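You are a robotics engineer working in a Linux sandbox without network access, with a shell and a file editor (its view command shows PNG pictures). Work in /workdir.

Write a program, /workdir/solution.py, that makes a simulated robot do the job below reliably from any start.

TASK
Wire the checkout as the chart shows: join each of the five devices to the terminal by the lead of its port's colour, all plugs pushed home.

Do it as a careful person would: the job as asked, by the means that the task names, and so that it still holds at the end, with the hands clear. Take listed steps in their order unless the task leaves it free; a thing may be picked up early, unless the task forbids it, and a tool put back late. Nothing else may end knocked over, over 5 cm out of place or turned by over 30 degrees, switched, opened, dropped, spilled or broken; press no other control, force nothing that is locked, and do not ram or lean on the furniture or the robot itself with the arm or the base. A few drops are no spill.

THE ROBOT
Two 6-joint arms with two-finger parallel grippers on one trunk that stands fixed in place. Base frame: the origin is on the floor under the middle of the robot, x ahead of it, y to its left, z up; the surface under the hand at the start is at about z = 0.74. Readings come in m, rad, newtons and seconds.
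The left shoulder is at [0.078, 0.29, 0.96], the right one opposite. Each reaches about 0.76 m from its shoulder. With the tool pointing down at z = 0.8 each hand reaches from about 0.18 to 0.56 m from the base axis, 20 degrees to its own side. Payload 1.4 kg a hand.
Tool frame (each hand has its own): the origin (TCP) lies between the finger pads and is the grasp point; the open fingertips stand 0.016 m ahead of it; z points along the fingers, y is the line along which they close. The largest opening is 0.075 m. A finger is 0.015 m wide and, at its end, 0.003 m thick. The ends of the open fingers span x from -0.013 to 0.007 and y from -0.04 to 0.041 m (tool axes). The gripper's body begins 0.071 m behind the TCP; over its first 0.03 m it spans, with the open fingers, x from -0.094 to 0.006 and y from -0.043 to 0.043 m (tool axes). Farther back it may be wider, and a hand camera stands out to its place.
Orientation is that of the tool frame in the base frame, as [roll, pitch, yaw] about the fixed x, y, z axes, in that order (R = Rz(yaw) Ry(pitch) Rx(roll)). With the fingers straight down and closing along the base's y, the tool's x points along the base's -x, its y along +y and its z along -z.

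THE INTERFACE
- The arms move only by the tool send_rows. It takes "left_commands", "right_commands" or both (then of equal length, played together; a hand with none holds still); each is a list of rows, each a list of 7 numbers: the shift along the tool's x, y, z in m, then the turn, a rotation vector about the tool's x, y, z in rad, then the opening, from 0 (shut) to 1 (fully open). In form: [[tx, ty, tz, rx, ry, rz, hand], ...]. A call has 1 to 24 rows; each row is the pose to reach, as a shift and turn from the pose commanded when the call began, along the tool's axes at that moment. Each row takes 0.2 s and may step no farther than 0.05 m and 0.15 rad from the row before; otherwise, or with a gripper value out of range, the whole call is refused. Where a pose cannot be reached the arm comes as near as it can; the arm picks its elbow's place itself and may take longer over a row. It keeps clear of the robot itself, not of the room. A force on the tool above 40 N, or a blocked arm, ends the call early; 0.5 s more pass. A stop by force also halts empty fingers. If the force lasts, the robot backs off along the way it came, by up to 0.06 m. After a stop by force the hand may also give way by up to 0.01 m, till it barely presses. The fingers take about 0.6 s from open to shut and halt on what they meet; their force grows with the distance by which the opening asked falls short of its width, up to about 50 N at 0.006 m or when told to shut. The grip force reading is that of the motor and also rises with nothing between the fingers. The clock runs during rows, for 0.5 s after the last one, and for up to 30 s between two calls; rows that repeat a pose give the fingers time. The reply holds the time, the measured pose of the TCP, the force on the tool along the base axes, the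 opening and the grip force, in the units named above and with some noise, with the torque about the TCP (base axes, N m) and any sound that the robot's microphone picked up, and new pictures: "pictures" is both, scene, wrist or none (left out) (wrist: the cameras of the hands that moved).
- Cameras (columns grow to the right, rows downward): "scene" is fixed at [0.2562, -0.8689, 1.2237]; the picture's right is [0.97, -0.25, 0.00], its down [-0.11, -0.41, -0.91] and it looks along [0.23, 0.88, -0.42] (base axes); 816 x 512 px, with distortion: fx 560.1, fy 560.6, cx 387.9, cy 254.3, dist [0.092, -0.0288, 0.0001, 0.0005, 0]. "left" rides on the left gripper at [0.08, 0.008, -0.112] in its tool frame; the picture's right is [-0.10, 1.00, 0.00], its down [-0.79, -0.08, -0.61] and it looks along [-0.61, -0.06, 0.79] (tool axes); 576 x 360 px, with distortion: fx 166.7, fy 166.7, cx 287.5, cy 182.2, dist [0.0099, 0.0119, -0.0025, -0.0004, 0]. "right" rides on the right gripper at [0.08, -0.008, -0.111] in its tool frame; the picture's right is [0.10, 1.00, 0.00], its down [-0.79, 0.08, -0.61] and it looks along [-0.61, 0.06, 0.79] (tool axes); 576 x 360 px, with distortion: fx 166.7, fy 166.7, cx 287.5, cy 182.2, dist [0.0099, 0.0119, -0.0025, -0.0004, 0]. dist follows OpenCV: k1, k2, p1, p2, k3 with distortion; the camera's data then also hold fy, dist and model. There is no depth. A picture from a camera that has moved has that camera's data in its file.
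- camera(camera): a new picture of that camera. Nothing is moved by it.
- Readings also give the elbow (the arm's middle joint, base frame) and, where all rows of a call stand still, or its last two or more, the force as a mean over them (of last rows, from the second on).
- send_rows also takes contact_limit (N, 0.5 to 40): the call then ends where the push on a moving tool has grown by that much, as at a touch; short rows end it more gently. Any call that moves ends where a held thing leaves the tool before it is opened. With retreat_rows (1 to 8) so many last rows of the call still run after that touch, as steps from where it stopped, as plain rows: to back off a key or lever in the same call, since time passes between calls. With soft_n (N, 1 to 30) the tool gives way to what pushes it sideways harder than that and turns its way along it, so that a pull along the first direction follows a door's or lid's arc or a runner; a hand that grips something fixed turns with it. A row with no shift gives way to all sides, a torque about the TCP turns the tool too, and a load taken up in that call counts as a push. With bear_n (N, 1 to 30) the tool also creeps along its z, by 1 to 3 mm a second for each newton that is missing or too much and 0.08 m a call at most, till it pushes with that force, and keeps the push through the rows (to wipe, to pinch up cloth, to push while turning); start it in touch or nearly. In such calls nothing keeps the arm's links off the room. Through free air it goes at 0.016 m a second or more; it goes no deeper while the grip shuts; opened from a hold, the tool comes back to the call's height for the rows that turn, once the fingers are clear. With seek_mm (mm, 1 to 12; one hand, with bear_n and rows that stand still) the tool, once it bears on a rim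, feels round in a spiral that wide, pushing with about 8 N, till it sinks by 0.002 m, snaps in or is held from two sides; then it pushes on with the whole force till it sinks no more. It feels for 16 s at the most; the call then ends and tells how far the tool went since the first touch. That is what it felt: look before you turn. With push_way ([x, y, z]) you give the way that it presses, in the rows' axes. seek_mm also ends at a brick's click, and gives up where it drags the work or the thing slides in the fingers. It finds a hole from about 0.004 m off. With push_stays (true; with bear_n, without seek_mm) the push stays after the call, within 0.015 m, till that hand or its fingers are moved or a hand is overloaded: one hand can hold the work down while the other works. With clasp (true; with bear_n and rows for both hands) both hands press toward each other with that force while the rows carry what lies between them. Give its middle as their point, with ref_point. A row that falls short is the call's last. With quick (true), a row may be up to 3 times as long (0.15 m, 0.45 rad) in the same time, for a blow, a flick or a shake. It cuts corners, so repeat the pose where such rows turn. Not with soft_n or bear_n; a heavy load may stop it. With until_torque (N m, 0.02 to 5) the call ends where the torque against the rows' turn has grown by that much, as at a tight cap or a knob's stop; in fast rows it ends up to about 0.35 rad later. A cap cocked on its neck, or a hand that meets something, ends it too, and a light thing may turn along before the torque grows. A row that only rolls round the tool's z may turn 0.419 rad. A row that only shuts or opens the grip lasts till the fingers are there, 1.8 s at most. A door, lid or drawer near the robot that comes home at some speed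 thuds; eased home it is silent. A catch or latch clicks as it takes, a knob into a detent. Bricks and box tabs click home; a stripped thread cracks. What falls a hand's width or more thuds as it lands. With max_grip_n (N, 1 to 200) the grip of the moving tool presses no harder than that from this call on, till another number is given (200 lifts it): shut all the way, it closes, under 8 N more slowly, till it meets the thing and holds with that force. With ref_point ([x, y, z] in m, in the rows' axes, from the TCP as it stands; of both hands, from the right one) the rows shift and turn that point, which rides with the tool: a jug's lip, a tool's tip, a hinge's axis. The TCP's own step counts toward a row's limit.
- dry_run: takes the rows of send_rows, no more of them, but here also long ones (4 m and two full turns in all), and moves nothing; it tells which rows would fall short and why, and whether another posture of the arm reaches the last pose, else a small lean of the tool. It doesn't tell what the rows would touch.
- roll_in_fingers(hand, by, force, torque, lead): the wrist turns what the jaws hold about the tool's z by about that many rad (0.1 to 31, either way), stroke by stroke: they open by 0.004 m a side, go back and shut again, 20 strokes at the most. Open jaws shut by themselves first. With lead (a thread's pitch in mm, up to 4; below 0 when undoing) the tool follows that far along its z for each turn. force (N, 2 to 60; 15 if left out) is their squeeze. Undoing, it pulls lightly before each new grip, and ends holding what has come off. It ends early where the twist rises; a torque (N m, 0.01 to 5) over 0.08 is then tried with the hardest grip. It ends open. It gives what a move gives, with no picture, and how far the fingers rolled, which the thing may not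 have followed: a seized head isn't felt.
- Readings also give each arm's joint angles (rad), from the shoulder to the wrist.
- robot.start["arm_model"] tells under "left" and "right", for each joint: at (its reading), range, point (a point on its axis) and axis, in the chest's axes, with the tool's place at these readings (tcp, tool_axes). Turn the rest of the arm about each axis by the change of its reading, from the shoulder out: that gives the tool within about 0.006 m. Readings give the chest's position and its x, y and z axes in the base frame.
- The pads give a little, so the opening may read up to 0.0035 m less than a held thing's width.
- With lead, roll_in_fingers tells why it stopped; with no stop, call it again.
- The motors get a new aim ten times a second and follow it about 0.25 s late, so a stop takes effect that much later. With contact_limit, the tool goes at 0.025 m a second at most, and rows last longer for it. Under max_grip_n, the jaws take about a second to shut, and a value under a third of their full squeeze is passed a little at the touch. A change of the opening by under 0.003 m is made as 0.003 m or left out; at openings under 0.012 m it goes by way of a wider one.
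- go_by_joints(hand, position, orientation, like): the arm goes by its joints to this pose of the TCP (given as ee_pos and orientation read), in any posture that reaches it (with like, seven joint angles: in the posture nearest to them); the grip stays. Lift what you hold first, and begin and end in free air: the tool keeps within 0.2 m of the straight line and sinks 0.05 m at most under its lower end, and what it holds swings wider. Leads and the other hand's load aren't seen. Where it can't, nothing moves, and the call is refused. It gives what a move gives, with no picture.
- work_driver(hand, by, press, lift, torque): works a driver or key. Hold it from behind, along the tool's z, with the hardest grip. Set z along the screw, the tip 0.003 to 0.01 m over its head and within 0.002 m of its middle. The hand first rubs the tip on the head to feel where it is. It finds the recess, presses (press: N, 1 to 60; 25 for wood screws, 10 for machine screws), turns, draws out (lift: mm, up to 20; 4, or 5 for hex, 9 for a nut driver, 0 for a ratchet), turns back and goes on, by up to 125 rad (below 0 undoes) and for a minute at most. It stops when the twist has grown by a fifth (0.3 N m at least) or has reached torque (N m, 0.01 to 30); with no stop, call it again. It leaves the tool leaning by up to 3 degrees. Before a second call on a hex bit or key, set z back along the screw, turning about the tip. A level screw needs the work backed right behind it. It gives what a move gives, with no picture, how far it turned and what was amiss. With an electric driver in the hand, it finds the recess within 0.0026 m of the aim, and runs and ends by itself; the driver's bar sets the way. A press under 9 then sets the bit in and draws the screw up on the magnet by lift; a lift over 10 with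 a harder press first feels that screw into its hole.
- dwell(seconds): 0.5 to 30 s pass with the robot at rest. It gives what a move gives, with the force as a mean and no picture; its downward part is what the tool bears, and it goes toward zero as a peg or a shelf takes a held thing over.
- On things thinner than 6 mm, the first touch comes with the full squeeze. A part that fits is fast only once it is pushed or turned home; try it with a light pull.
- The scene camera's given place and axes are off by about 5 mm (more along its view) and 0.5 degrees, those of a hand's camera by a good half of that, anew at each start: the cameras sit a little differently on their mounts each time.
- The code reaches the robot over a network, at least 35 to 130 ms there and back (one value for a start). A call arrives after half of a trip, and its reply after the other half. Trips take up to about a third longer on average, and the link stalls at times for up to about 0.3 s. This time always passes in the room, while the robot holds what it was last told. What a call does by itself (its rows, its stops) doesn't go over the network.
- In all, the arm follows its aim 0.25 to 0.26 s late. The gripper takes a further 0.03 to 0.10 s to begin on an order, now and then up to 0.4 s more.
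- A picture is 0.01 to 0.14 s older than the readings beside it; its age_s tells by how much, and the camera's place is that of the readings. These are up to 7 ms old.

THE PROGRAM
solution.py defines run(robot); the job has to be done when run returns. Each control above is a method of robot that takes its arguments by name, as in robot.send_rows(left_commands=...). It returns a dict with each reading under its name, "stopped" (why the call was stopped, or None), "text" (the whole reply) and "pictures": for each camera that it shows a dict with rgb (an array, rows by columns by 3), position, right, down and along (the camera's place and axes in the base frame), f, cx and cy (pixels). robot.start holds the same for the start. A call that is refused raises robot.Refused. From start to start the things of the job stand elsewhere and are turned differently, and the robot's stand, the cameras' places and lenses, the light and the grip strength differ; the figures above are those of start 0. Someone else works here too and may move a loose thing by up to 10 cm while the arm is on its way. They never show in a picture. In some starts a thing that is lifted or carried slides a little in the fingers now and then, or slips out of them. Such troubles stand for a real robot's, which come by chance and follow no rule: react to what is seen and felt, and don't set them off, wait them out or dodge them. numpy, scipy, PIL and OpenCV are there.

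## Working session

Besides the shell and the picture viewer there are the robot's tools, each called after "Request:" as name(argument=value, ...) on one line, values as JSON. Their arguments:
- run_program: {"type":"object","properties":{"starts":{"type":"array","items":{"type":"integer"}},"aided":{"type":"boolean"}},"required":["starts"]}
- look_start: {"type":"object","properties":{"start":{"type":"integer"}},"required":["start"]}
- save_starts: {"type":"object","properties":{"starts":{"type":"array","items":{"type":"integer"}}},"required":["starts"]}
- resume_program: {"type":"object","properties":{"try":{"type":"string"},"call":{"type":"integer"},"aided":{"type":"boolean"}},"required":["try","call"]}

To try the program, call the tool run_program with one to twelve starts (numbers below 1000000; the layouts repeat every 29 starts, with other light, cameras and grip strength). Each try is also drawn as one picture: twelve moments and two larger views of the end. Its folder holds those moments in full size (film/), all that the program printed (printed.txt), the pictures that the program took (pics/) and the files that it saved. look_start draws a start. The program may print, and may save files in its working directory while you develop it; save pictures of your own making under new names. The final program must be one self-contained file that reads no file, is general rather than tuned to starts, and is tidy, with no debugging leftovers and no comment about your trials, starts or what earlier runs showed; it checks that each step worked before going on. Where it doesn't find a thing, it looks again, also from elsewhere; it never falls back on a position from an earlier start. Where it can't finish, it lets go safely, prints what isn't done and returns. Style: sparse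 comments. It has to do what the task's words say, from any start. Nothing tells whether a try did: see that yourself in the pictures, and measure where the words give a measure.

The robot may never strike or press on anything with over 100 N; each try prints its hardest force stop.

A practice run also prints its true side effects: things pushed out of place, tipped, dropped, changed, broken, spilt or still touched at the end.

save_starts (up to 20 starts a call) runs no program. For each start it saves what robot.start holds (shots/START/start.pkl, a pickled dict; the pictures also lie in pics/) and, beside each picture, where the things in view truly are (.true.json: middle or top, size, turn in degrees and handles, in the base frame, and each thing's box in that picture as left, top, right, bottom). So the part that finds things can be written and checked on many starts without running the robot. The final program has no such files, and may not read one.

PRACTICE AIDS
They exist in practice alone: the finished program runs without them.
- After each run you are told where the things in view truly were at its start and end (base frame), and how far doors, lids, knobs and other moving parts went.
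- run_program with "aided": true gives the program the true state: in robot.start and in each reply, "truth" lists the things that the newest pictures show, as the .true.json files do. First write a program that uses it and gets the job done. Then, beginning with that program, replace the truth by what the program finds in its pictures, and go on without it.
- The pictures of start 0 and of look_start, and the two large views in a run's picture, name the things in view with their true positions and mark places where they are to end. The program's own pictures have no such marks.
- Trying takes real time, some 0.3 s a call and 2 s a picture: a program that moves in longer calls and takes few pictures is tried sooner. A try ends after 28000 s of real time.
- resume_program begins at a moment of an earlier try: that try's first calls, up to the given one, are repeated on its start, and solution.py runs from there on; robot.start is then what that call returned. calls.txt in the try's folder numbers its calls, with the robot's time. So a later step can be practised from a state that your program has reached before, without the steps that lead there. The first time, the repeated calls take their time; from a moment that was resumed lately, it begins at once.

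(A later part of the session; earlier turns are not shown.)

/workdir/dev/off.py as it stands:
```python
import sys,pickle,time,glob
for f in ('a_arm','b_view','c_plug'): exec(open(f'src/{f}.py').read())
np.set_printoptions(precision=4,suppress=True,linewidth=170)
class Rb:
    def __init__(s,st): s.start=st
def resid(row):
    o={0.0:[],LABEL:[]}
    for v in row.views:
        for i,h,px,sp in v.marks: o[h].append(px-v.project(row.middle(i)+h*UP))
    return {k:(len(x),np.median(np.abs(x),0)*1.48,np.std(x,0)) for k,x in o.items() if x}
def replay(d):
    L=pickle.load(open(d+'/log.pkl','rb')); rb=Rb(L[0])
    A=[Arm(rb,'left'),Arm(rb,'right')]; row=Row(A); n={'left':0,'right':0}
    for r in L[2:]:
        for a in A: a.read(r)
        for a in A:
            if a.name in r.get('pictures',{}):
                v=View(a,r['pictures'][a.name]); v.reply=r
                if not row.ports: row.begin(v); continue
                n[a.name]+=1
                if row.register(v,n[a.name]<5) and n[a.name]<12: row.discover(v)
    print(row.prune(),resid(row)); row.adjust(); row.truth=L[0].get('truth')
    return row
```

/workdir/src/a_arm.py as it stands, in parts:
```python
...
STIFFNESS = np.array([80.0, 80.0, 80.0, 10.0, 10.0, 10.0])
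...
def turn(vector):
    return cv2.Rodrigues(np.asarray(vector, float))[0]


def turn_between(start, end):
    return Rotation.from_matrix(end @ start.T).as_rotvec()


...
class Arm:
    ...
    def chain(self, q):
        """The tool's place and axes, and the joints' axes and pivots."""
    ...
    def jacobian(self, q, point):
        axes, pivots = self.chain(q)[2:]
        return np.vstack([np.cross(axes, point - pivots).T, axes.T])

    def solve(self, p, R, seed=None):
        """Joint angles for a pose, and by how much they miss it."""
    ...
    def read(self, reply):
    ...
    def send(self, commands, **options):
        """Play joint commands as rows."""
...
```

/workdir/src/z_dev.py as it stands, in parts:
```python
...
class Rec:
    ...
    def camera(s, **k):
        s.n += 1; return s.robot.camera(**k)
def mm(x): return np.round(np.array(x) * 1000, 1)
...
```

```bash
cd /workdir; awk '($1>=66 && $1<=83) || ($1>=140 && $1<=146) || ($1>=187 && $1<=202)|| ($1>=270 && $1<=285) || ($1>=305 && $1<=400)' runs/012_start0/printed.txt | cut -c1-200; python3 - <<'E'
import pickle
D=pickle.load(open('/workdir/runs/012_start0/log.pkl','rb'))
for n in (81,82,201,284): print(D['log'][n]['text'][:900]); print(D['log'][n]['args'])
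E
```

```text
66   step [-5.3 -0.  -0.9] [ 0.1  0.2 -0.2]
67   step [-2.9  0.1  0.3] [ 0.  -0.1 -0.1]
68   lean [-1.2 -0.5  0.1] [ 0.  -0.2 -0.1] F 0.0 4.7 []
69   lean [1.2 0.5 0.7] [-0.3 -0.   0.1] F 0.0 4.1 []
70   lean [2.2 0.8 1.4] [-0.4 -0.3  0.1] F 1.5 4.3 []
71   lean [2.6 0.9 1.5] [-0.3 -0.3  0.2] F 3.0 7.8 []
72   lean [4.  0.7 0.2] [-0.1 -0.1  0.2] F 4.5 9.3 []
73   lean [5.5 0.8 0.3] [-0.  -0.3  0.3] F 6.0 9.6 []
74 look left 11 [ 1.2 -0.5  1.3  1.8 -3.1 -2. ]
74   step [ 4.1  0.4 -0.5] [ 0.1 -0.1  0.1]
75   lean [ 4.5  0.  -0.1] [ 0.  -0.1  0. ] F 7.5 6.2 []
76   lean [4.9 0.2 0.1] [ 0.  -0.1  0. ] F 9.0 13.5 []
77   lean [5.4 0.3 0.5] [ 0.1 -0.2  0. ] F 10.5 12.6 []
78   lean [7.1 0.3 0.6] [ 0.  -0.5  0.1] F 12.0 17.3 []
79   lean [7.6 0.3 1.1] [ 0.1 -0.5  0.2] F 13.5 18.0 []
80   lean [8.7 0.5 1.4] [ 0.1 -0.4  0.2] F 15.0 21.0 []
81   lean [9.3 0.8 1.7] [ 0.  -0.5  0.3] F 16.5 18.8 []
140   step [-1.4  0.5 -0.2] [-0.1  0.1  0.1]
141   lean [-70.2  -4.2 -35. ] [-0.2 15.1 -2.1] F 0.0 -6.2 []
142   lean [-92.7  -6.4 -32.2] [-0.3 11.4 -2.8] F 0.0 -4.1 []
143   lean [-114.4   -1.8  -29.5] [ 0.2  9.6 -1.8] F 0.0 -4.1 []
144   lean [-134.4    3.4  -26.2] [ 1.   8.3 -0.8] F 0.0 -5.3 []
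145   lean [-131.3    1.   -10.7] [ 0.4  3.2 -0.2] F 0.0 -4.3 []
146   lean [-130.4    0.9   -3.6] [ 0.2  1.3 -0. ] F 0.0 -2.8 []
187   lean [-0.6  0.3 -0.9] [ 0.1  0.1 -0. ] F 0.0 3.8 []
188   lean [ 3.8 -0.3  1.2] [ 0.  -0.8  0. ] F 1.5 3.8 []
189   lean [ 4.2 -0.5  1.6] [ 0.  -0.7 -0. ] F 3.0 4.0 []
190   lean [ 4.7 -0.1  2. ] [ 0.2 -0.3  0.1] F 4.5 4.9 []
191   lean [ 5.  -0.4  2. ] [ 0.1 -0.3  0. ] F 6.0 9.5 []
192 look left 8 [ 0.4  0.1  0.6  0.5 -2.2 -1. ]
192   step [ 4.1 -0.7  1.1] [ 0.1 -0.2 -0.1]
193   lean [ 4.6 -0.9  1.6] [ 0.  -0.3 -0.2] F 7.5 14.3 []
194   lean [ 5.  -0.8  2. ] [ 0.  -0.4 -0.1] F 9.0 9.0 []
195   lean [ 5.1 -0.9  1.9] [ 0.  -0.4 -0.1] F 10.5 15.1 []
196   lean [ 5.5 -0.9  2.1] [-0.  -0.4 -0. ] F 12.0 17.1 []
197   lean [ 6.3 -0.6  2.3] [ 0.  -0.3 -0. ] F 13.5 20.9 []
198   lean [ 6.7 -0.4  2.5] [ 0.  -0.2  0. ] F 15.0 23.7 []
199   lean [ 7.1 -0.3  2.9] [-0.1 -0.3  0.1] F 16.5 26.4 []
200   lean [ 7.5 -0.2  2.9] [-0.1 -0.3  0.1] F 18.0 25.8 []
270   lean [-0.3  0.5  0.3] [0.1 0.1 0.1] F 0.0 7.1 []
271   lean [0.6 0.6 0.1] [ 0.1 -0.   0.2] F 0.0 3.3 []
272   lean [3.2 0.2 0.3] [-0.2  0.1  0.1] F 0.0 4.1 []
273   lean [ 4.7 -0.1  1.4] [-0.2 -0.1  0.1] F 1.5 6.0 []
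274   lean [5.3 0.1 1.8] [-0.2 -0.3  0.1] F 3.0 4.4 []
275   lean [6.7 0.1 0.6] [-0.2 -0.4  0.1] F 4.5 7.8 []
276   lean [ 8.5 -0.2  0.6] [-0.2 -0.6  0.1] F 6.0 8.0 []
277 look left 8 [ 0.4  0.1  0.8  0.7 -3.5 -1.7]
277   step [ 7.6 -0.6 -0.1] [-0.2 -0.4 -0.1]
278   lean [ 8.5 -0.7  0.4] [-0.2 -0.3 -0.1] F 7.5 11.5 []
279   lean [ 8.8 -0.7  0.9] [-0.2 -0.4 -0.1] F 9.0 11.2 []
280   lean [11.4 -0.8  1. ] [-0.2 -1.  -0.1] F 10.5 10.3 []
281   lean [12.5 -0.5  1.6] [-0.2 -0.9 -0.1] F 12.0 16.3 []
282   lean [13.3 -0.5  1.6] [-0.  -0.4 -0.1] F 13.5 16.9 []
283   lean [14.3 -0.5  2.1] [-0.  -0.5 -0.1] F 15.0 15.8 []
305 look left 14 [-0.2  0.1  0.  -0.1  1.5  0.9]
305 plugs r:(16 76 -34),(34 37 -2) b:(121 133 -61),(243 31 -2) g:(291 95 -40),(215 166 -18) y:(-320 54 22),(-421 16 21) w:(-132 83 -11),(-241 104 -11)
310 look right 12 [ 0.2 -0.3  0.3  0.6 -0.7  1.2]
313 look right 9 [-0.1 -0.1 -0.2 -0.3 -0.4  0.8]
313 low [ 0.4341 -0.1372  0.7478] -12.5 0.8
317 look right 8 [ 0.2 -0.3 -0.6 -0.6 -0.9  1. ]
317 shut [0.3 1.3 1.2] 0.0167
317 hold moved [-0. -0. -0.] [-0. -0.  0.] tip [-0. -0. -0.] score 0.59 from tcp [  8.8   3.3 -11.1] pitch -0.2
320 look right 14 [0.2 0.4 0.2 0.1 0.5 0.4]
320 check moved [ 0.  -0.   1.3] [-0.1  0.2 -0.1] tip [ 0.  -0.1  1.2] score 0.55 from tcp [ 8.9  3.3 -9.8] pitch 1.1
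322   step [-21.7   4.9  -0.5] [-0.  -0.   0.7]
323 look right 12 [-0.3  0.5  0.  -0.2  0.8 -0.3]
323   step [-20.9   4.9  -0.3] [-0.1 -0.1  0.8]
324   step [-14.    2.9   1.1] [ 0.4 -0.3  0.1]
325   step [-9.3  1.8  0.1] [ 0.3 -0.2  0.1]
326   step [-3.8 -1.2  1.2] [ 0.   0.  -0.1]
327 look right 11 [ 0.1 -0.4 -0.5 -0.3  0.2 -0.1]
327   step [-3.6 -0.9  1.8] [ 0.1 -0.1 -0.1]
328   step [-2.1 -0.6 -0.1] [ 0.1 -0.  -0.1]
329   step [-2.  -0.6 -0. ] [-0.1  0.   0.2]
330   step [-1.1 -0.2 -0.2] [-0.1 -0.1  0.2]
331   lean [0.1 0.2 0.3] [0.1 0.1 0.2] F 0.0 7.1 []
332   lean [ 0.8  0.4 -0.3] [-0.   0.2  0.1] F 0.0 4.7 []
333   lean [ 1.7  1.1 -0.2] [0.  0.2 0.2] F 0.0 3.8 []
334   lean [4.6 0.8 1.3] [ 0.2 -0.2 -0.1] F 1.5 6.2 []
335   lean [5.4 0.4 1.6] [ 0.  -0.5  0. ] F 3.0 1.2 []
336   lean [6.8 0.1 2.2] [ 0.1 -0.6 -0. ] F 4.5 5.1 []
337   lean [ 8.2 -0.3  2.1] [-0.  -0.4 -0.1] F 6.0 13.2 []
338 look right 11 [ 1.2  0.2  1.   1.4 -0.9 -0.7]
338   step [6.6 0.  0.9] [-0.1 -0.2  0. ]
339   lean [ 7.2 -0.   1.2] [-0.1 -0.2  0. ] F 7.5 13.2 []
340   lean [11.1  0.2  1.8] [ 0.3 -0.9 -0.4] F 9.0 9.9 []
341   lean [11.9 -0.5  1.5] [ 0.1 -0.6 -0.4] F 10.5 10.3 []
342   lean [12.2 -0.4  1.9] [ 0.1 -0.4 -0.5] F 12.0 17.0 []
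343   lean [12.8 -0.4  2.3] [ 0.1 -0.6 -0.4] F 13.5 15.8 []
344   lean [14.3 -0.5  2.2] [ 0.  -0.8 -0.4] F 15.0 19.7 []
345   lean [18.8 -0.3  2.4] [ 0.1 -1.1 -0.4] F 16.5 22.2 ['heard: snap']
346   lean [18.8 -0.7  2.6] [ 0.  -0.9 -0.5] F 18.0 23.1 []
347 look right 10 [ 2.4  0.5  3.1  3.9 -4.  -2.2]
347   step [16.5 -0.2  0.8] [-0.  -0.5 -0.2]
349 look right 11 [ 0.2 -1.2 -2.  -1.2  2.5 -0.8]
349   step [16.   0.1  0.6] [-0.3  0.8  0.1]
354 look right 8 [-0.1 -0.4 -0.5 -0.5 -2.2  1.5]
354 plugs r:(17 76 -30),(35 37 -2) b:(123 133 -62),(244 31 -2) g:(292 95 -40),(215 166 -18) y:(-317 55 19),(-420 15 21) w:(-209 93 -44)
357 look right 3 [ 0.3 -0.2  0.4  0.7 -1.5 -0.7]
359 look right 1 [-0.1 -0.1 -0.1 -0.1  0.4  0.3]
359 low [ 0.4239 -0.2168  0.7478] -45.3 0.76
364 look right 1 [ 0.   0.  -0.  -0.  -0.1 -0.1]
364 shut [-2.9 -2.8 -1.6] 0.0171
364 hold moved [-0.  0. -0.] [-0. -0.  0.] tip [-0.  0. -0.] score 0.57 from tcp [10.5  2.2 -7.4] pitch -0.2
367 look right 9 [-0.4  0.1  0.6  0.3 -1.   2.6]
367 check moved [-0.3  0.7 -0.3] [-0.1 -2.2 -0.2] tip [-0.3  0.6  0.8] score 0.61 from tcp [ 9.9  3.1 -8.2] pitch 1.7
369   step [-18.7  -0.7   0.6] [ 0.  -0.2  0. ]
370 look right 7 [-0.1  0.3  0.9  0.7 -1.3  1.1]
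370   step [-19.3  -0.4   0.1] [-0.  -0.1  0.2]
371   step [-12.5  -0.7   0.5] [ 0.  -0.5  0.1]
372   step [-8.3 -1.1  0.1] [ 0.2 -0.2 -0.2]
373   step [-5.9 -0.6  0.3] [ 0.2  0.2 -0.2]
374 look right 6 [-0.2  0.1  0.5  0.4 -1.5  0.2]
374   step [-5.6 -0.6  0.6] [ 0.2  0.2 -0.1]
375   step [-4.7 -0.6 -0.7] [ 0.2  0.2 -0.1]
376   step [-4.5 -0.2 -0.5] [ 0.2  0.1 -0. ]
377   step [-2.9  0.2  0.3] [ 0.2  0.  -0. ]
378   lean [-0.7  0.4  0.4] [ 0.1 -0.1  0. ] F 0.0 5.0 []
379   lean [ 0.9 -0.1  0.4] [-0.1 -0.1 -0.1] F 0.0 4.3 []
380   lean [ 2.5  0.  -0.2] [-0.1 -0.  -0.1] F 0.0 4.3 []
381   lean [5.  0.1 1.1] [-0.3 -0.5  0.1] F 1.5 6.5 []
382   lean [6.5 0.  1. ] [-0.2 -0.5  0. ] F 3.0 8.8 []
383   lean [7.7 0.2 1.4] [-0.1 -0.7  0. ] F 4.5 7.8 []
384   lean [8.5 0.6 1.6] [-0.  -0.5  0.1] F 6.0 10.7 []
385 look right 6 [ 0.1  0.9  2.   1.6 -0.5 -0.6]
385   step [7.1 0.5 0.4] [-0.1 -0.3  0.1]
386   lean [8.5 0.6 0.8] [-0.1 -0.6  0.1] F 7.5 12.3 []
387   lean [12.2  0.7  1. ] [-0.1 -0.8  0.1] F 9.0 12.0 []
388   lean [12.6  0.6  1.4] [-0.  -0.3  0.1] F 10.5 9.8 []
389   lean [13.5  1.3  1.8] [ 0.1 -0.4  0.1] F 12.0 17.8 []
390   lean [14.4  1.3  1.7] [ 0.2 -0.3  0. ] F 13.5 21.1 []
391   lean [15.2  1.1  2.2] [ 0.2 -0.3 -0.1] F 15.0 20.7 []
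392   lean [20.4  1.2  3.1] [ 0.2 -1.1 -0.1] F 16.5 19.4 ['heard: snap']
393   lean [20.2  1.3  2.7] [ 0.2 -0.6 -0. ] F 18.0 25.2 []
394 look right 5 [-0.4  0.5  0.5  0.2  2.4  0.5]
394   step [16.9  0.3  0.3] [ 0.   0.3 -0.1]
396 look right 0 [0. 0. 0. 0. 0. 0.]
396   step [-42.7   1.2 -20.7] [ 0.1 12.7  0.2]
t: 97.6
left_ee_pos: [0.5052, 0.1416, 0.7893]
left_orientation: [-3.074, 0.661, -3.009]
left_force: [-18.8, 1.2, -1.8]
left_wrist_torque: [-0.03, 0.01, 0.13]
left_opening: 0.0171
left_gripper_force: 49.2
left_joint angles: [0.393, 0.628, 0.0, 1.901, -0.009, 1.822, 0.421]
left_elbow: [0.2219, 0.233, 1.1728]
right_ee_pos: [0.3457, -0.3516, 0.9805]
right_orientation: [3.066, 0.403, 2.874]
right_force: [1.0, 0.2, -0.5]
right_wrist_torque: [-0.04, 0.01, -0.05]
right_opening: 0.0
right_gripper_force: 39.2
right_joint angles: [-0.216, -0.138, 0.0, 1.962, 0.911, 1.517, 0.047]
right_elbow: [0.044, -0.296, 1.2219]
left joints allow a turn about the tool's z of: [2.443, -1.571]
chest position: [-0.0001, 0.0, 0.96]
chest axes: [[1.0, 0.0, 0.0002], [0.0, 1.0, 0.0], [-0.0002, 0.0, 1.0]]
{'left_commands': [[-0.011809861141110954, -0.0026914606210230317, 0.002070899576409742, 0.008519881954957816, -0.03560276911437559, -0.013079118710506285, 0.0]]}
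t: 98.9
left_ee_pos: [0.5056, 0.1404, 0.7868]
left_orientation: [-3.074, 0.651, -3.014]
left_force: [-0.7, -0.3, -3.0]
left_wrist_torque: [0.09, 0.09, -0.03]
left_opening: 0.0171
left_gripper_force: 49.8
left_joint angles: [0.393, 0.639, 0.0, 1.89, -0.002, 1.815, 0.419]
left_elbow: [0.224, 0.2319, 1.1719]
right_ee_pos: [0.3459, -0.3516, 0.9803]
right_orientation: [3.068, 0.403, 2.874]
right_force: [0.0, -0.2, -0.3]
right_wrist_torque: [-0.02, 0.02, -0.01]
right_opening: 0.0
right_gripper_force: 38.3
right_joint angles: [-0.215, -0.138, 0.0, 1.962, 0.911, 1.518, 0.047]
right_elbow: [0.0441, -0.2971, 1.222]
left joints allow a turn about the tool's z of: [2.443, -1.571]
chest position: [0.0003, 0.0, 0.96]
chest axes: [[1.0, -0.0001, -0.0001], [0.0001, 1.0, 0.0], [0.0001, 0.0, 1.0]]
heard: snap
stops so far: 1
stopped in row 1 (left hand): the arm was blocked; the commanded pose is now the 
{'left_commands': [[-0.011547945144147788, -0.0029232104934915145, 0.00227358698154678, 0.007944278236469423, -0.03438937427666235, -0.012109341913007138, 0.0]]}
t: 214.0
left_ee_pos: [0.368, 0.1956, 0.8783]
left_orientation: [3.136, 0.264, -3.055]
left_force: [1.3, 0.3, -2.9]
left_wrist_torque: [0.04, -0.08, -0.07]
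left_opening: 0.0
left_gripper_force: 37.8
left_joint angles: [0.33, 0.206, 0.0, 1.997, 0.7, 1.681, 0.403]
left_elbow: [0.1301, 0.2759, 1.2179]
right_ee_pos: [0.3458, -0.3518, 0.9806]
right_orientation: [3.068, 0.403, 2.874]
right_force: [0.2, 0.5, 0.4]
right_wrist_torque: [0.0, 0.0, -0.02]
right_opening: 0.0
right_gripper_force: 38.3
right_joint angles: [-0.216, -0.138, 0.0, 1.962, 0.911, 1.518, 0.047]
right_elbow: [0.0442, -0.2959, 1.222]
left joints allow a turn about the tool's z of: [2.618, -1.571]
chest position: [0.0001, 0.0, 0.96]
chest axes: [[1.0, 0.0, 0.0], [0.0, 1.0, 0.0], [0.0, 0.0, 1.0]]
stops so far: 2
{'left_commands': [[0.015477208368798718, -0.011281788477077616, -0.019961872463377477, -0.00716071260216752, 0.08756921775428496, 0.0026166383485070714, 0.0], [0.031281683648449625, -0.02247391132463946, -0.03993437898053409, -0.014606629653249064, 0.17654074040958184, 0.005370171948795568, 0.0], [0.04706581757790856, -0.03367062059875539, -0.05985043154463908, -0.021998766501402815, 0.26546449338731526, 0.00807120841816317, 0.0], [0.06283902613182653, -0.04487641013066079, -0.07971129106599732, -0.02934139418429678, 0.3543702862489503, 0.010709558655270906, 0.0]]}
t: 287.7
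left_ee_pos: [0.3723, 0.196, 0.8793]
left_orientation: [3.133, 0.271, -3.051]
left_force: [-0.6, 1.2, -1.6]
left_mean force: [-0.62, 1.06, -2.3]
left_wrist_torque: [0.02, -0.05, -0.05]
left_opening: 0.0
left_gripper_force: 37.5
left_joint angles: [0.328, 0.216, 0.0, 1.981, 0.702, 1.688, 0.405]
left_elbow: [0.132, 0.2748, 1.218]
right_ee_pos: [0.346, -0.3518, 0.9803]
right_orientation: [3.068, 0.403, 2.874]
right_force: [-1.2, 0.6, -1.2]
right_mean force: [0.04, 0.46, -0.08]
right_wrist_torque: [0.01, 0.03, 0.01]
right_opening: 0.0
right_gripper_force: 38.0
right_joint angles: [-0.216, -0.138, 0.0, 1.962, 0.911, 1.517, 0.047]
right_elbow: [0.044, -0.2959, 1.2221]
left joints allow a turn about the tool's z of: [2.618, -1.571]
chest position: [0.0001, 0.0, 0.96]
chest axes: [[1.0, 0.0, 0.0], [0.0, 1.0, 0.0], [0.0, 0.0, 1.0]]
stops so far: 3
{'left_commands': [[0.0, 0.0, 0.0, 0.0, 0.0, 0.0, 0.0]], 'pictures': 'wrist'}
```

```bash
cd /workdir; sed -i 's/s.n += 1; return s.robot.camera(\*\*k)/s.n += 1; r = s.robot.camera(**k); LOG.append(dict(call=s.n)); return r/' src/z_dev.py; cat > dev/u5.py <<'E'
exec(open('dev/off.py').read())
D=pickle.load(open('runs/012_start0/log.pkl','rb')); L=D['log']; rb=Rb(L[0]); A={k:Arm(rb,k) for k in('left','right')}
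C={k:a.chain(a.q)[:2] for k,a in A.items()}
for r in L[1:]:
    k='left' if 'left_commands' in r['args'] else 'right'; a=A[k]; x=np.array(r['args'][k+'_commands'][-1]); p,R=C[k]
    C[k]=p+R@x[:3],R@turn(x[3:6]); q0=a.q; a.read(r); P,B=a.chain(a.q)[:2]
    qc=a.solve(*C[k],a.q)[0]
    n=r['call']
    if n in (80,81,82,199,200,201,282,283,284,344,345,346,391,392,393,451,452,453,545,546,547):
        J=a.jacobian(a.q,P); W=np.linalg.solve(J.T,STIFFNESS*(qc-a.q))
        print(n,k,'lag',qc-a.q,'pos %.3f rot %.3f'%(np.linalg.norm(C[k][0]-P),np.linalg.norm(turn_between(B,C[k][1]))),'F',W[:3].round(1),W[3:].round(2),a.force,bool(r['stopped']),'snap' in r['text'],r['t'])
    if r['stopped']: C[k]=P,B
E
python3 dev/u5.py
```

```text
80 left lag [-0.0243 -0.0229 -0.0774 -0.2774  0.0622 -0.0023] pos 0.116 rot 0.386 F [20.7 -3.5  0.1] [0.66 1.58 0.22] [-20.9   5.   -4. ] False False 96.9
81 left lag [-0.027  -0.0227 -0.0888 -0.3027  0.0675 -0.0031] pos 0.127 rot 0.423 F [24.8 -4.7 -0.1] [0.88 2.18 0.3 ] [-18.8   1.2  -1.8] False False 97.6
82 left lag [-0.0301 -0.0328 -0.0893 -0.3375  0.0783 -0.0028] pos 0.141 rot 0.470 F [22.5 -3.   0.7] [0.58 1.39 0.15] [-0.7 -0.3 -3. ] True True 98.9
199 left lag [-0.0084  0.0049 -0.0999 -0.3294  0.0129 -0.0043] pos 0.127 rot 0.424 F [32.9 -2.8 -6.6] [0.44 3.23 0.07] [-26.4   2.4   3.6] False False 206.8
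200 left lag [-0.0095  0.006  -0.1083 -0.3635  0.0151 -0.0047] pos 0.139 rot 0.466 F [35.7 -3.  -7.6] [0.47 3.41 0.07] [-25.8   0.7   9.2] False False 207.6
201 left lag [-0.0135 -0.0166 -0.1129 -0.3947  0.0179 -0.006 ] pos 0.158 rot 0.524 F [32.  -1.6 -4.1] [ 0.24  2.71 -0.05] [ 0.3  0.3 -2.5] True False 208.9
282 left lag [-0.0082 -0.0134 -0.0833 -0.2254  0.0291 -0.0025] pos 0.102 rot 0.324 F [24.5 -2.1 -0.5] [0.5  2.92 0.21] [-16.9   0.6  -2.5] False False 279.6
283 left lag [-0.01   -0.0143 -0.0921 -0.2562  0.0316 -0.0016] pos 0.114 rot 0.365 F [27.1 -2.1 -0.9] [0.5  3.12 0.22] [-15.8   0.3  -2.1] False False 280.4
284 left lag [-0.0131 -0.0163 -0.0972 -0.3099  0.0383  0.    ] pos 0.130 rot 0.426 F [27.6 -1.5 -2. ] [0.42 2.64 0.17] [-1.1 -0.3 -2. ] True False 281.8
344 right lag [-0.0355 -0.0242 -0.0574 -0.258   0.0818 -0.0061] pos 0.105 rot 0.355 F [14.6  0.9  0.1] [-0.09  0.31  0.1 ] [-19.8  -4.8   2.2] False False 341.6
345 right lag [-0.0373 -0.0315 -0.0567 -0.2778  0.0872 -0.0048] pos 0.113 rot 0.383 F [12.6 -0.7  0.8] [ 0.22 -0.29  0.19] [-22.3  -4.9   2.1] False True 342.4
346 right lag [-0.0433 -0.028  -0.0723 -0.2966  0.0891 -0.0092] pos 0.124 rot 0.413 F [19.5  2.   0.6] [-0.33  1.01  0.1 ] [-23.2  -3.9   0.3] False False 343.2
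391 right lag [ 0.0018 -0.0312 -0.0727 -0.3054 -0.0072  0.0034] pos 0.122 rot 0.409 F [15.1  0.   0.8] [0.07 0.34 0.04] [-20.7   1.    0.2] False False 387.8
392 right lag [ 0.0023 -0.0379 -0.0741 -0.3292 -0.0058  0.0017] pos 0.132 rot 0.441 F [13.7  0.2  1.4] [ 0.01 -0.15  0.01] [-19.4   1.3   0.5] False True 388.6
393 right lag [ 0.0021 -0.035  -0.0864 -0.3562 -0.0041  0.001 ] pos 0.143 rot 0.477 F [18.6 -0.1  0.7] [0.04 0.59 0.07] [-25.2   0.8   0. ] False False 389.3
451 right lag [-0.0548 -0.0097 -0.0762 -0.2483  0.1126  0.0039] pos 0.110 rot 0.369 F [29.  11.3 -0.3] [-2.29  3.57 -0.66] [-18.1  -1.6   0.5] False False 451.2
452 right lag [-0.0551 -0.0153 -0.0785 -0.2671  0.1235  0.0028] pos 0.119 rot 0.398 F [28.4 10.6  0.2] [-2.16  3.22 -0.62] [-17.4  -2.9   1.1] False True 452.1
453 right lag [-0.0654 -0.0188 -0.0806 -0.3132  0.1423 -0.0046] pos 0.134 rot 0.453 F [28.7  8.6 -0.3] [-1.74  2.7  -0.34] [-1.8  0.  -1.4] True False 453.3
545 right lag [-0.0503 -0.0075 -0.0875 -0.2514  0.1156  0.0031] pos 0.114 rot 0.380 F [33.2 15.7 -0.1] [-3.16  4.49 -1.02] [-17.4  -1.3   0.7] False False 534.1
546 right lag [-0.0512 -0.0108 -0.0915 -0.2681  0.1239  0.0023] pos 0.122 rot 0.406 F [34.  16.   0.2] [-3.2   4.47 -1.04] [-25.   -6.6  -3. ] False True 534.9
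547 right lag [-0.0564 -0.0105 -0.0984 -0.2961  0.1295  0.0024] pos 0.132 rot 0.441 F [37.1 17.2 -0. ] [-3.39  4.86 -1.07] [-25.7  -7.3  -2.1] False False 535.7
```

```bash
cd /workdir; sed -n 280,290p runs/012_start0/calls.txt; cat >> dev/u5.py <<'E'
    if n in (283,): print('CMD',list(qc), np.array(r['left_ee_pos']))
E
python3 dev/u5.py | grep CMD
cat > dev/x1.py <<'E'
def run(robot):
    st=robot.start
    print([k for k in st])
    m=st['arm_model']
    st.setdefault('pictures',{})['left']=dict(position=np.zeros(3),right=[1,0,0],down=[0,1,0],along=[0,0,1])
    a=Arm(robot,'left'); a.grip=0; a.command=a.q+np.array([-0.01,-0.0143,-0.0921,-0.2562,0.0316,-0.0016])
    P0,R0=a.chain(a.q)[:2]; tip=P0+[0.038,0,-0.008]
    per=a.jacobian(a.q,tip)[:3].T@[1,0,0]/STIFFNESS; print(per)
    def rep(tag,r):
        P,R=a.chain(a.q)[:2]; C,B=a.chain(a.command)[:2]
        print(tag,r['t'],((P-P0)*1000).round(1),np.degrees(turn_between(R0,R)).round(1),a.force,'lag %.3f %.3f'%(np.linalg.norm(C-P),np.linalg.norm(turn_between(R,B))),(a.command-a.q).round(3),[l for l in r['text'].split('\n') if not l.startswith(('t:','left','right','chest'))])
    for i in range(8):
        B=a.chain(a.command)[1]
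        r=a.send([a.command+per*2],**MODE(B,i)); rep(i,r)
        if r['stopped']: break
    print([t for t in a.send([a.command],pictures='both')['truth'] if t['name']=='blue plug'])
E
cat src/a_arm.py dev/x1.py > solution.py; echo 'MODE=lambda B,i:dict(soft_n=30)' >> solution.py
```

```text
280 278.1 s send_rows
281 278.8 s send_rows
282 279.6 s send_rows
283 280.4 s send_rows
284 281.8 s send_rows
285 283.2 s send_rows
286 284.6 s send_rows
287 285.5 s send_rows
288 286.9 s send_rows
289 287.7 s send_rows
290 288.3 s camera
CMD [np.float64(0.1355436005897947), np.float64(0.532909540463255), np.float64(1.9835772639972364), np.float64(-0.4106914531394002), np.float64(1.713638310844937), np.float64(0.20426182393589812)] [0.5038 0.2446 0.7877]
```

Request:
resume_program(try="runs/012_start0", call=283, aided=true)

```text
start 0: the program ran to its end; ended at 283 s after 2 calls; force stops 0; side effects: pos blue lead a is still touched; picture: runs/013_start0/film.png
truly, at the start (base frame, m): blue lead middle [0.376, 0.122, 0.743]; blue plug middle [0.398, 0.183, 0.748], turned -76.0 degrees; blue plug middle [0.425, 0.079, 0.748], turned -75.0 degrees; red lead middle [0.451, -0.019, 0.743]; red plug middle [0.487, 0.035, 0.748], turned -91.0 degrees; red plug middle [0.486, -0.073, 0.748], turned -91.0 degrees; green lead middle [0.443, 0.257, 0.743]; green plug middle [0.478, 0.31, 0.748], turned -90.0 degrees; green plug middle [0.477, 0.202, 0.748], turned -90.0 degrees; yellow lead middle [0.455, -0.379, 0.743]; yellow plug middle [0.469, -0.317, 0.748], turned -70.0 degrees; yellow plug middle [0.506, -0.418, 0.748], turned -70.0 degrees; white lead middle [0.396, -0.177, 0.743]; white plug middle [0.443, -0.132, 0.748], turned -102.0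 degrees; white plug middle [0.421, -0.238, 0.748], turned -102.0 degrees
truly, at the end (base frame, m): blue lead middle [0.423, 0.189, 0.752]; blue plug middle [0.506, 0.245, 0.774], turned -90.0 degrees; blue plug middle [0.391, 0.119, 0.748], turned -151.0 degrees; red lead middle [0.448, 0.084, 0.751]; red plug middle [0.509, 0.143, 0.774], turned -90.0 degrees; red plug middle [0.448, 0.016, 0.748], turned -123.0 degrees; green lead middle [0.357, 0.268, 0.743]; green plug middle [0.429, 0.291, 0.748], turned -130.0 degrees; green plug middle [0.356, 0.214, 0.748], turned -109.0 degrees; yellow lead middle [0.455, -0.379, 0.743]; yellow plug middle [0.469, -0.317, 0.748], turned -70.0 degrees; yellow plug middle [0.506, -0.418, 0.748], turned -70.0 degrees; white lead middle [0.396, -0.177, 0.743]; white plug middle [0.443, -0.132, 0.748], turned -102.0 degrees; white plug middle [0.421, -0.238, 0.748], turned -102.0 degrees; orange t-shirt middle [0.461, -0.558, 0.766], its own corners (two of the hem, then the upper outer ends) [[0.468, -0.54, 0.741], [0.41, -0.574, 0.741], [0.374, -0.596, 0.745], [0.534, -0.492, 0.741]], the middle of its top edge [0.346, -0.558, 0.741], 24% lying open
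['stopped', 'text', 't', 'left_ee_pos', 'left_orientation', 'left_force', 'left_wrist_torque', 'left_opening', 'left_gripper_force', 'left_joint angles', 'left_elbow', 'right_ee_pos', 'right_orientation', 'right_force', 'right_wrist_torque', 'right_opening', 'right_gripper_force', 'right_joint angles', 'right_elbow', "left joints allow a turn about the tool's z of", 'chest position', 'chest axes', 'stops so far', 'truth', 'pictures', 'arm_model']
[-0.00069375 -0.00223109 -0.00501918 -0.02204018  0.00192026  0.00038835]
0 281.7 [-3.5 -0.6 -2.2] [-0.   1.  -0.2] [ 0.  -0.1 -2. ] lag 0.000 0.000 [0. 0. 0. 0. 0. 0.] ['stops so far: 3', 'stopped in row 1 (left hand): the arm was blocked; the commanded pose is now the measured one']
[{'name': 'blue plug', 'centre': [0.506, 0.245, 0.774], 'size': [0.018, 0.016, 0.054], 'yaw': -90.0, 'tilt': 89, 'foot_top_z': [0.766, 0.783]}, {'name': 'blue plug', 'centre': [0.391, 0.119, 0.748], 'size': [0.018, 0.016, 0.054], 'yaw': -151.0, 'tilt': 90, 'foot_top_z': [0.74, 0.756]}]
```

```bash
cd /workdir; cat src/a_arm.py dev/x1.py > solution.py; echo 'MODE=lambda B,i:dict(bear_n=float(min(30,16+2*i)),push_way=[float(x) for x in B.T@[1,0,0]])' >> solution.py
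```

```text
(no output)
```

Request:
resume_program(try="runs/012_start0", call=283, aided=true)

```text
start 0: the program ran to its end; ended at 284 s after 4 calls; force stops 0; side effects: pos blue lead a is still touched; picture: runs/014_start0/film.png
truly, at the start (base frame, m): blue lead middle [0.376, 0.122, 0.743]; blue plug middle [0.398, 0.183, 0.748], turned -76.0 degrees; blue plug middle [0.425, 0.079, 0.748], turned -75.0 degrees; red lead middle [0.451, -0.019, 0.743]; red plug middle [0.487, 0.035, 0.748], turned -91.0 degrees; red plug middle [0.486, -0.073, 0.748], turned -91.0 degrees; green lead middle [0.443, 0.257, 0.743]; green plug middle [0.478, 0.31, 0.748], turned -90.0 degrees; green plug middle [0.477, 0.202, 0.748], turned -90.0 degrees; yellow lead middle [0.455, -0.379, 0.743]; yellow plug middle [0.469, -0.317, 0.748], turned -70.0 degrees; yellow plug middle [0.506, -0.418, 0.748], turned -70.0 degrees; white lead middle [0.396, -0.177, 0.743]; white plug middle [0.443, -0.132, 0.748], turned -102.0 degrees; white plug middle [0.421, -0.238, 0.748], turned -102.0 degrees
truly, at the end (base frame, m): blue lead middle [0.428, 0.189, 0.752]; blue plug middle [0.511, 0.245, 0.775], turned -90.0 degrees; blue plug middle [0.393, 0.119, 0.748], turned -155.0 degrees; red lead middle [0.448, 0.084, 0.751]; red plug middle [0.509, 0.143, 0.774], turned -90.0 degrees; red plug middle [0.448, 0.016, 0.748], turned -123.0 degrees; green lead middle [0.357, 0.268, 0.743]; green plug middle [0.429, 0.291, 0.748], turned -130.0 degrees; green plug middle [0.356, 0.214, 0.748], turned -109.0 degrees; yellow lead middle [0.455, -0.379, 0.743]; yellow plug middle [0.469, -0.317, 0.748], turned -70.0 degrees; yellow plug middle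 [0.506, -0.418, 0.748], turned -70.0 degrees; white lead middle [0.396, -0.177, 0.743]; white plug middle [0.443, -0.132, 0.748], turned -102.0 degrees; white plug middle [0.421, -0.238, 0.748], turned -102.0 degrees; orange t-shirt middle [0.461, -0.558, 0.766], its own corners (two of the hem, then the upper outer ends) [[0.468, -0.54, 0.741], [0.41, -0.574, 0.741], [0.374, -0.596, 0.745], [0.534, -0.492, 0.741]], the middle of its top edge [0.346, -0.558, 0.741], 24% lying open
['stopped', 'text', 't', 'left_ee_pos', 'left_orientation', 'left_force', 'left_wrist_torque', 'left_opening', 'left_gripper_force', 'left_joint angles', 'left_elbow', 'right_ee_pos', 'right_orientation', 'right_force', 'right_wrist_torque', 'right_opening', 'right_gripper_force', 'right_joint angles', 'right_elbow', "left joints allow a turn about the tool's z of", 'chest position', 'chest axes', 'stops so far', 'truth', 'pictures', 'arm_model']
[-0.00069375 -0.00223109 -0.00501918 -0.02204018  0.00192026  0.00038835]
0 281.2 [ 5.5  0.1 -0.1] [-0.1 -0.3  0.2] [-20.1   0.9   0.5] lag 0.127 0.418 [-0.009 -0.032 -0.082 -0.302  0.035 -0.003] ['heard: snap', 'stops so far: 2']
1 281.9 [6.1 0.2 0.2] [-0.1 -0.1  0.2] [-27.    0.8   2. ] lag 0.144 0.481 [-0.01  -0.039 -0.084 -0.356  0.04  -0.001] ['stops so far: 2']
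2 283.2 [ 1.5 -0.6 -1.8] [ 0.2  1.8 -0.1] [-1.7 -0.4 -2.9] lag 0.000 0.000 [0. 0. 0. 0. 0. 0.] ['stops so far: 3', 'stopped in row 1 (left hand): the arm was blocked; the commanded pose is now the measured one']
[{'name': 'blue plug', 'centre': [0.511, 0.245, 0.775], 'size': [0.018, 0.016, 0.054], 'yaw': -90.0, 'tilt': 88, 'foot_top_z': [0.766, 0.783]}, {'name': 'blue plug', 'centre': [0.393, 0.119, 0.748], 'size': [0.018, 0.016, 0.054], 'yaw': -155.0, 'tilt': 90, 'foot_top_z': [0.74, 0.756]}]
```

```bash
cd /workdir && ls src dev runs && wc -l src/* && cat src/a_arm.py
```

```text
dev:
ba0.py
ba1.py
base.py
e1.py
mk.sh
off.py
plot.py
reach.py
sheet.py
t1.py
t2.py
t3.py
t4.py
t5.py
u1.py
u2.py
u3.py
u4.py
u5.py
vis0.py
x1.py

runs:
002_start1
004_start0
005_start0
005_start4
006_start0
007_start0
008_start0
008_start5
009_start0
010_start0
011_start0
012_start0
013_start0
014_start0

src:
a_arm.py
b_view.py
c_plug.py
d_job.py
z_dev.py
  208 src/a_arm.py
  318 src/b_view.py
  112 src/c_plug.py
  282 src/d_job.py
   47 src/z_dev.py
  967 total
"""Wire the checkout: plug each lead into the two ports of its colour.

The port plates serve as landmarks. Every wrist picture refines the place of the
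row of ports and the errors of the arms, so that plug and port are measured in one frame.
"""
import cv2
import numpy as np
from scipy import ndimage, special
from scipy.spatial.transform import Rotation

UP = np.array([0.0, 0.0, 1.0])
TABLE = 0.74
PORT_Z = TABLE + 0.034
COLOURS = ("red", "blue", "green", "yellow", "white")
PLATE = (0.014, 0.012)
HOLE = {"red": (0.003, 0.003), "blue": (0.0062, 0.0046), "green": (0.0065, 0.0027),
        "yellow": (0.0065, 0.0027), "white": (0.0021, 0.0021)}
LABEL = 0.018
COUNTER_RGB = np.array([107.0, 130.0, 120.0])
GOOD_PLATE = (0.84, 0.68)

# Half sizes of a plug's body, and the length of the metal in front of it.
BODY = np.array([0.0148, 0.0088, 0.0078])
ROUNDING = 0.002
PIN = {"red": 0.010, "blue": 0.014, "green": 0.010, "yellow": 0.010, "white": 0.015}
FULL_TINT = {"red": 0.3, "blue": 0.25, "green": 0.16, "yellow": 0.35, "white": 0.2}
# How far a plug may differ from where it is expected: shifts and turns in its own axes.
LYING = np.array([0.01, 0.01, 1e-5, 1e-3, 1e-3, 0.2])
GRIPPED = np.array([0.001, 0.004, 0.0005, 0.01, 0.02, 0.01])
CARRIED = np.array([0.0005, 0.001, 0.001, 0.01, 0.03, 0.005])
TILT = 0.6

JOINTS = [0, 1, 3, 4, 5, 6]
STIFFNESS = np.array([80.0, 80.0, 80.0, 10.0, 10.0, 10.0])
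# Expected errors of an arm: joint offsets, sag, play, and the camera's turn and shift on its mount.
ARM_MEAN = np.r_[np.zeros(7), 0.001, np.zeros(16)]
ARM_SPREAD = np.r_[[0.02] * 3, [0.05] * 3, 1e-4, 0.0005, 0.0005, 0.004, 0.01, 0.01,
                   [0.003] * 6, [0.004] * 3, [0.003] * 3]
SLACK = np.array([0.001, 0.001, 0.0015, 0.002, 0.003, 0.003])


class Trouble(Exception):
    """A step did not work."""


def turn(vector):
    return cv2.Rodrigues(np.asarray(vector, float))[0]


def turn_between(start, end):
    return Rotation.from_matrix(end @ start.T).as_rotvec()


def heading(yaw):
    return np.array([np.cos(yaw), np.sin(yaw), 0.0])


def wrap(angle):
    return (angle + np.pi) % (2 * np.pi) - np.pi


def hand_axes(yaw, tilt):
    """Fingers down, leaning forward by tilt, with the camera behind them."""
    return turn(yaw * UP) @ turn([0, -tilt, 0]) @ np.diag([-1.0, 1.0, -1.0])


class Arm:
    def __init__(self, robot, name):
        self.robot, self.name = robot, name
        start = robot.start
        model = start["arm_model"][name]
        self.side = 1 if name == "left" else -1
        self.chest = np.array(start["chest position"])
        self.rest, self.limits, self.axes, self.pivots = (
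            np.array(model[key], float)[JOINTS] for key in ("at", "range", "axis", "point"))
        self.axes /= np.linalg.norm(self.axes, axis=1, keepdims=True)
        self.tcp = np.array(model["tcp"])
        self.tool = Rotation.from_matrix(np.array(model["tool_axes"]).T).as_matrix()
        self.shoulder = self.chest + self.pivots[0]
        self.errors = ARM_MEAN.copy()
        self.slack, self.push = np.zeros(6), np.zeros(6)
        self.q, self.play = self.rest.copy(), np.zeros(6)
        self.read(start)
        self.command = self.q.copy()
        self.grip = min(1.0, self.opening / 0.075)
        p, R = self.chain(self.q)[:2]
        picture = start["pictures"][name]
        axes = np.array([picture[key] for key in ("right", "down", "along")]).T
        self.mount = R.T @ (picture["position"] - p), Rotation.from_matrix(R.T @ axes).as_matrix()

    def chain(self, q):
        """The tool's place and axes, and the joints' axes and pivots."""
        R, t = np.eye(3), self.chest
        axes, pivots = np.empty((6, 3)), np.empty((6, 3))
        for j in range(6):
            axes[j], pivots[j] = R @ self.axes[j], R @ self.pivots[j] + t
            R = R @ turn(self.axes[j] * (q[j] - self.rest[j]))
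            t = pivots[j] - R @ self.pivots[j]
        return R @ self.tcp + t, R @ self.tool, axes, pivots

    def jacobian(self, q, point):
        axes, pivots = self.chain(q)[2:]
        return np.vstack([np.cross(axes, point - pivots).T, axes.T])

    def solve(self, p, R, seed=None):
        """Joint angles for a pose, and by how much they miss it."""
        if seed is None:
            swing = -np.arctan2(*(p - 0.2 * R[:, 2] - self.shoulder)[1::-1])
            seed = [swing, 0.6, 1.8, 0.2, 1.57, wrap(swing + np.arctan2(-R[0, 1], R[1, 1]))]
        q = np.array(seed, float)
        for _ in range(40):
            at, now, axes, pivots = self.chain(q)
            miss = np.r_[p - at, turn_between(now, R)]
            if np.abs(miss).max() < 1e-6:
                break
            J = np.vstack([np.cross(axes, at - pivots).T, axes.T])
            step = np.linalg.solve(J.T @ J + 1e-5 * np.eye(6), J.T @ miss)
            q = np.clip(q + step / max(1.0, np.abs(step).max() / 0.3), *self.limits.T)
        return q, np.linalg.norm(miss)

    def ease(self, p, R):
        """How far from the joints' limits and from full stretch a pose is; below 0 if out of reach."""
        q, miss = self.solve(p, R)
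        room = min((q - self.limits[:, 0]).min(), (self.limits[:, 1] - q).min(), (q[2] - 0.2) / 2)
        return room - 0.06 - 10 * miss

    def read(self, reply):
        name = self.name
        R = Rotation.from_euler("xyz", reply[name + "_orientation"]).as_matrix()
        q = self.solve(np.array(reply[name + "_ee_pos"]), R, np.array(reply[name + "_joint angles"])[JOINTS])[0]
        self.play = np.clip(self.play - (q - self.q) / 0.003, -1, 1)
        self.q = q
        self.opening = reply[name + "_opening"]
        self.force = np.array(reply[name + "_force"])
        p, R, axes, pivots = self.chain(q)
        links = [(pivots[1] + pivots[2]) / 2, (pivots[2] + pivots[3]) / 2, pivots[4], p - 0.11 * R[:, 2]]
        weight = sum(np.sum(np.cross(centre - pivots, -load * UP) * axes, 1) * (np.arange(6) <= last)
                     for centre, load, last in zip(links, (14, 10, 8, 9), (1, 2, 3, 5)))
        self.terms = np.hstack([np.eye(6), np.diag(weight), np.diag(self.play)])

    def angles(self):
        return self.q + self.terms @ self.errors[:18] + self.slack

    def pose(self):
        return self.chain(self.angles())[:2]

    def camera(self, angles):
        p, R = self.chain(angles)[:2]
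        axes = R @ self.mount[1] @ turn(self.errors[18:21])
        return p + R @ self.mount[0] + axes @ self.errors[21:], axes

    def send(self, commands, **options):
        """Play joint commands as rows."""
        p, R = self.chain(self.command)[:2]
        rows = []
        for q in commands:
            to, axes = self.chain(q)[:2]
            rows.append([float(x) for x in (*R.T @ (to - p), *R.T @ turn_between(R, axes), self.grip)])
        reply = self.robot.send_rows(**{self.name + "_commands": rows}, **options)
        self.read(reply)
        self.command = self.q.copy() if reply["stopped"] else np.array(commands[-1])
        return reply

    def move(self, p, R, step=0.035):
        """Go along a straight line."""
        q = self.angles()
        lag = np.clip(self.command - self.q, -0.03, 0.03) + self.q - q
        start, axes = self.pose()
        swing = turn_between(axes, R)
        count = int(max(np.linalg.norm(p - start) / step, np.linalg.norm(swing) / (3 * step))) + 1
        commands = []
        for share in np.arange(1, count + 1) / count:
            q = self.solve(start + share * (p - start), turn(share * swing) @ axes, q)[0]
            commands.append(q + lag)
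        self.play_out(commands)

    def play_out(self, commands):
        rows, last = [], self.command
        for q in commands:
            (a, A), (b, B) = self.chain(last)[:2], self.chain(q)[:2]
            parts = int(max(np.linalg.norm(b - a) / 0.042, np.linalg.norm(turn_between(A, B)) / 0.125)) + 1
            rows += [last + (q - last) * (i + 1) / parts for i in range(parts)]
            last = q
        for i in range(0, len(rows), 24):
            reply = self.send(rows[i:i + 24])
            if reply["stopped"]:
                raise Trouble(f"the {self.name} arm was stopped: {reply['stopped']}")
        return reply

    def shift(self, p, R, gain=1.0):
        """One small correction toward a pose."""
        q = self.angles()
        return self.play_out([self.command + gain * (self.solve(p, R, q)[0] - q)])

    def settle(self, p, R, within):
        for _ in range(6):
            if np.linalg.norm(self.pose()[0] - p) < within:
                return
            self.shift(p, R, 0.9)

    def set_grip(self, width):
        self.grip = width / 0.075
        self.send([self.command] * 3)

    def picture(self):
        return View(self, self.send([self.command], pictures="wrist")["pictures"][self.name])
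```

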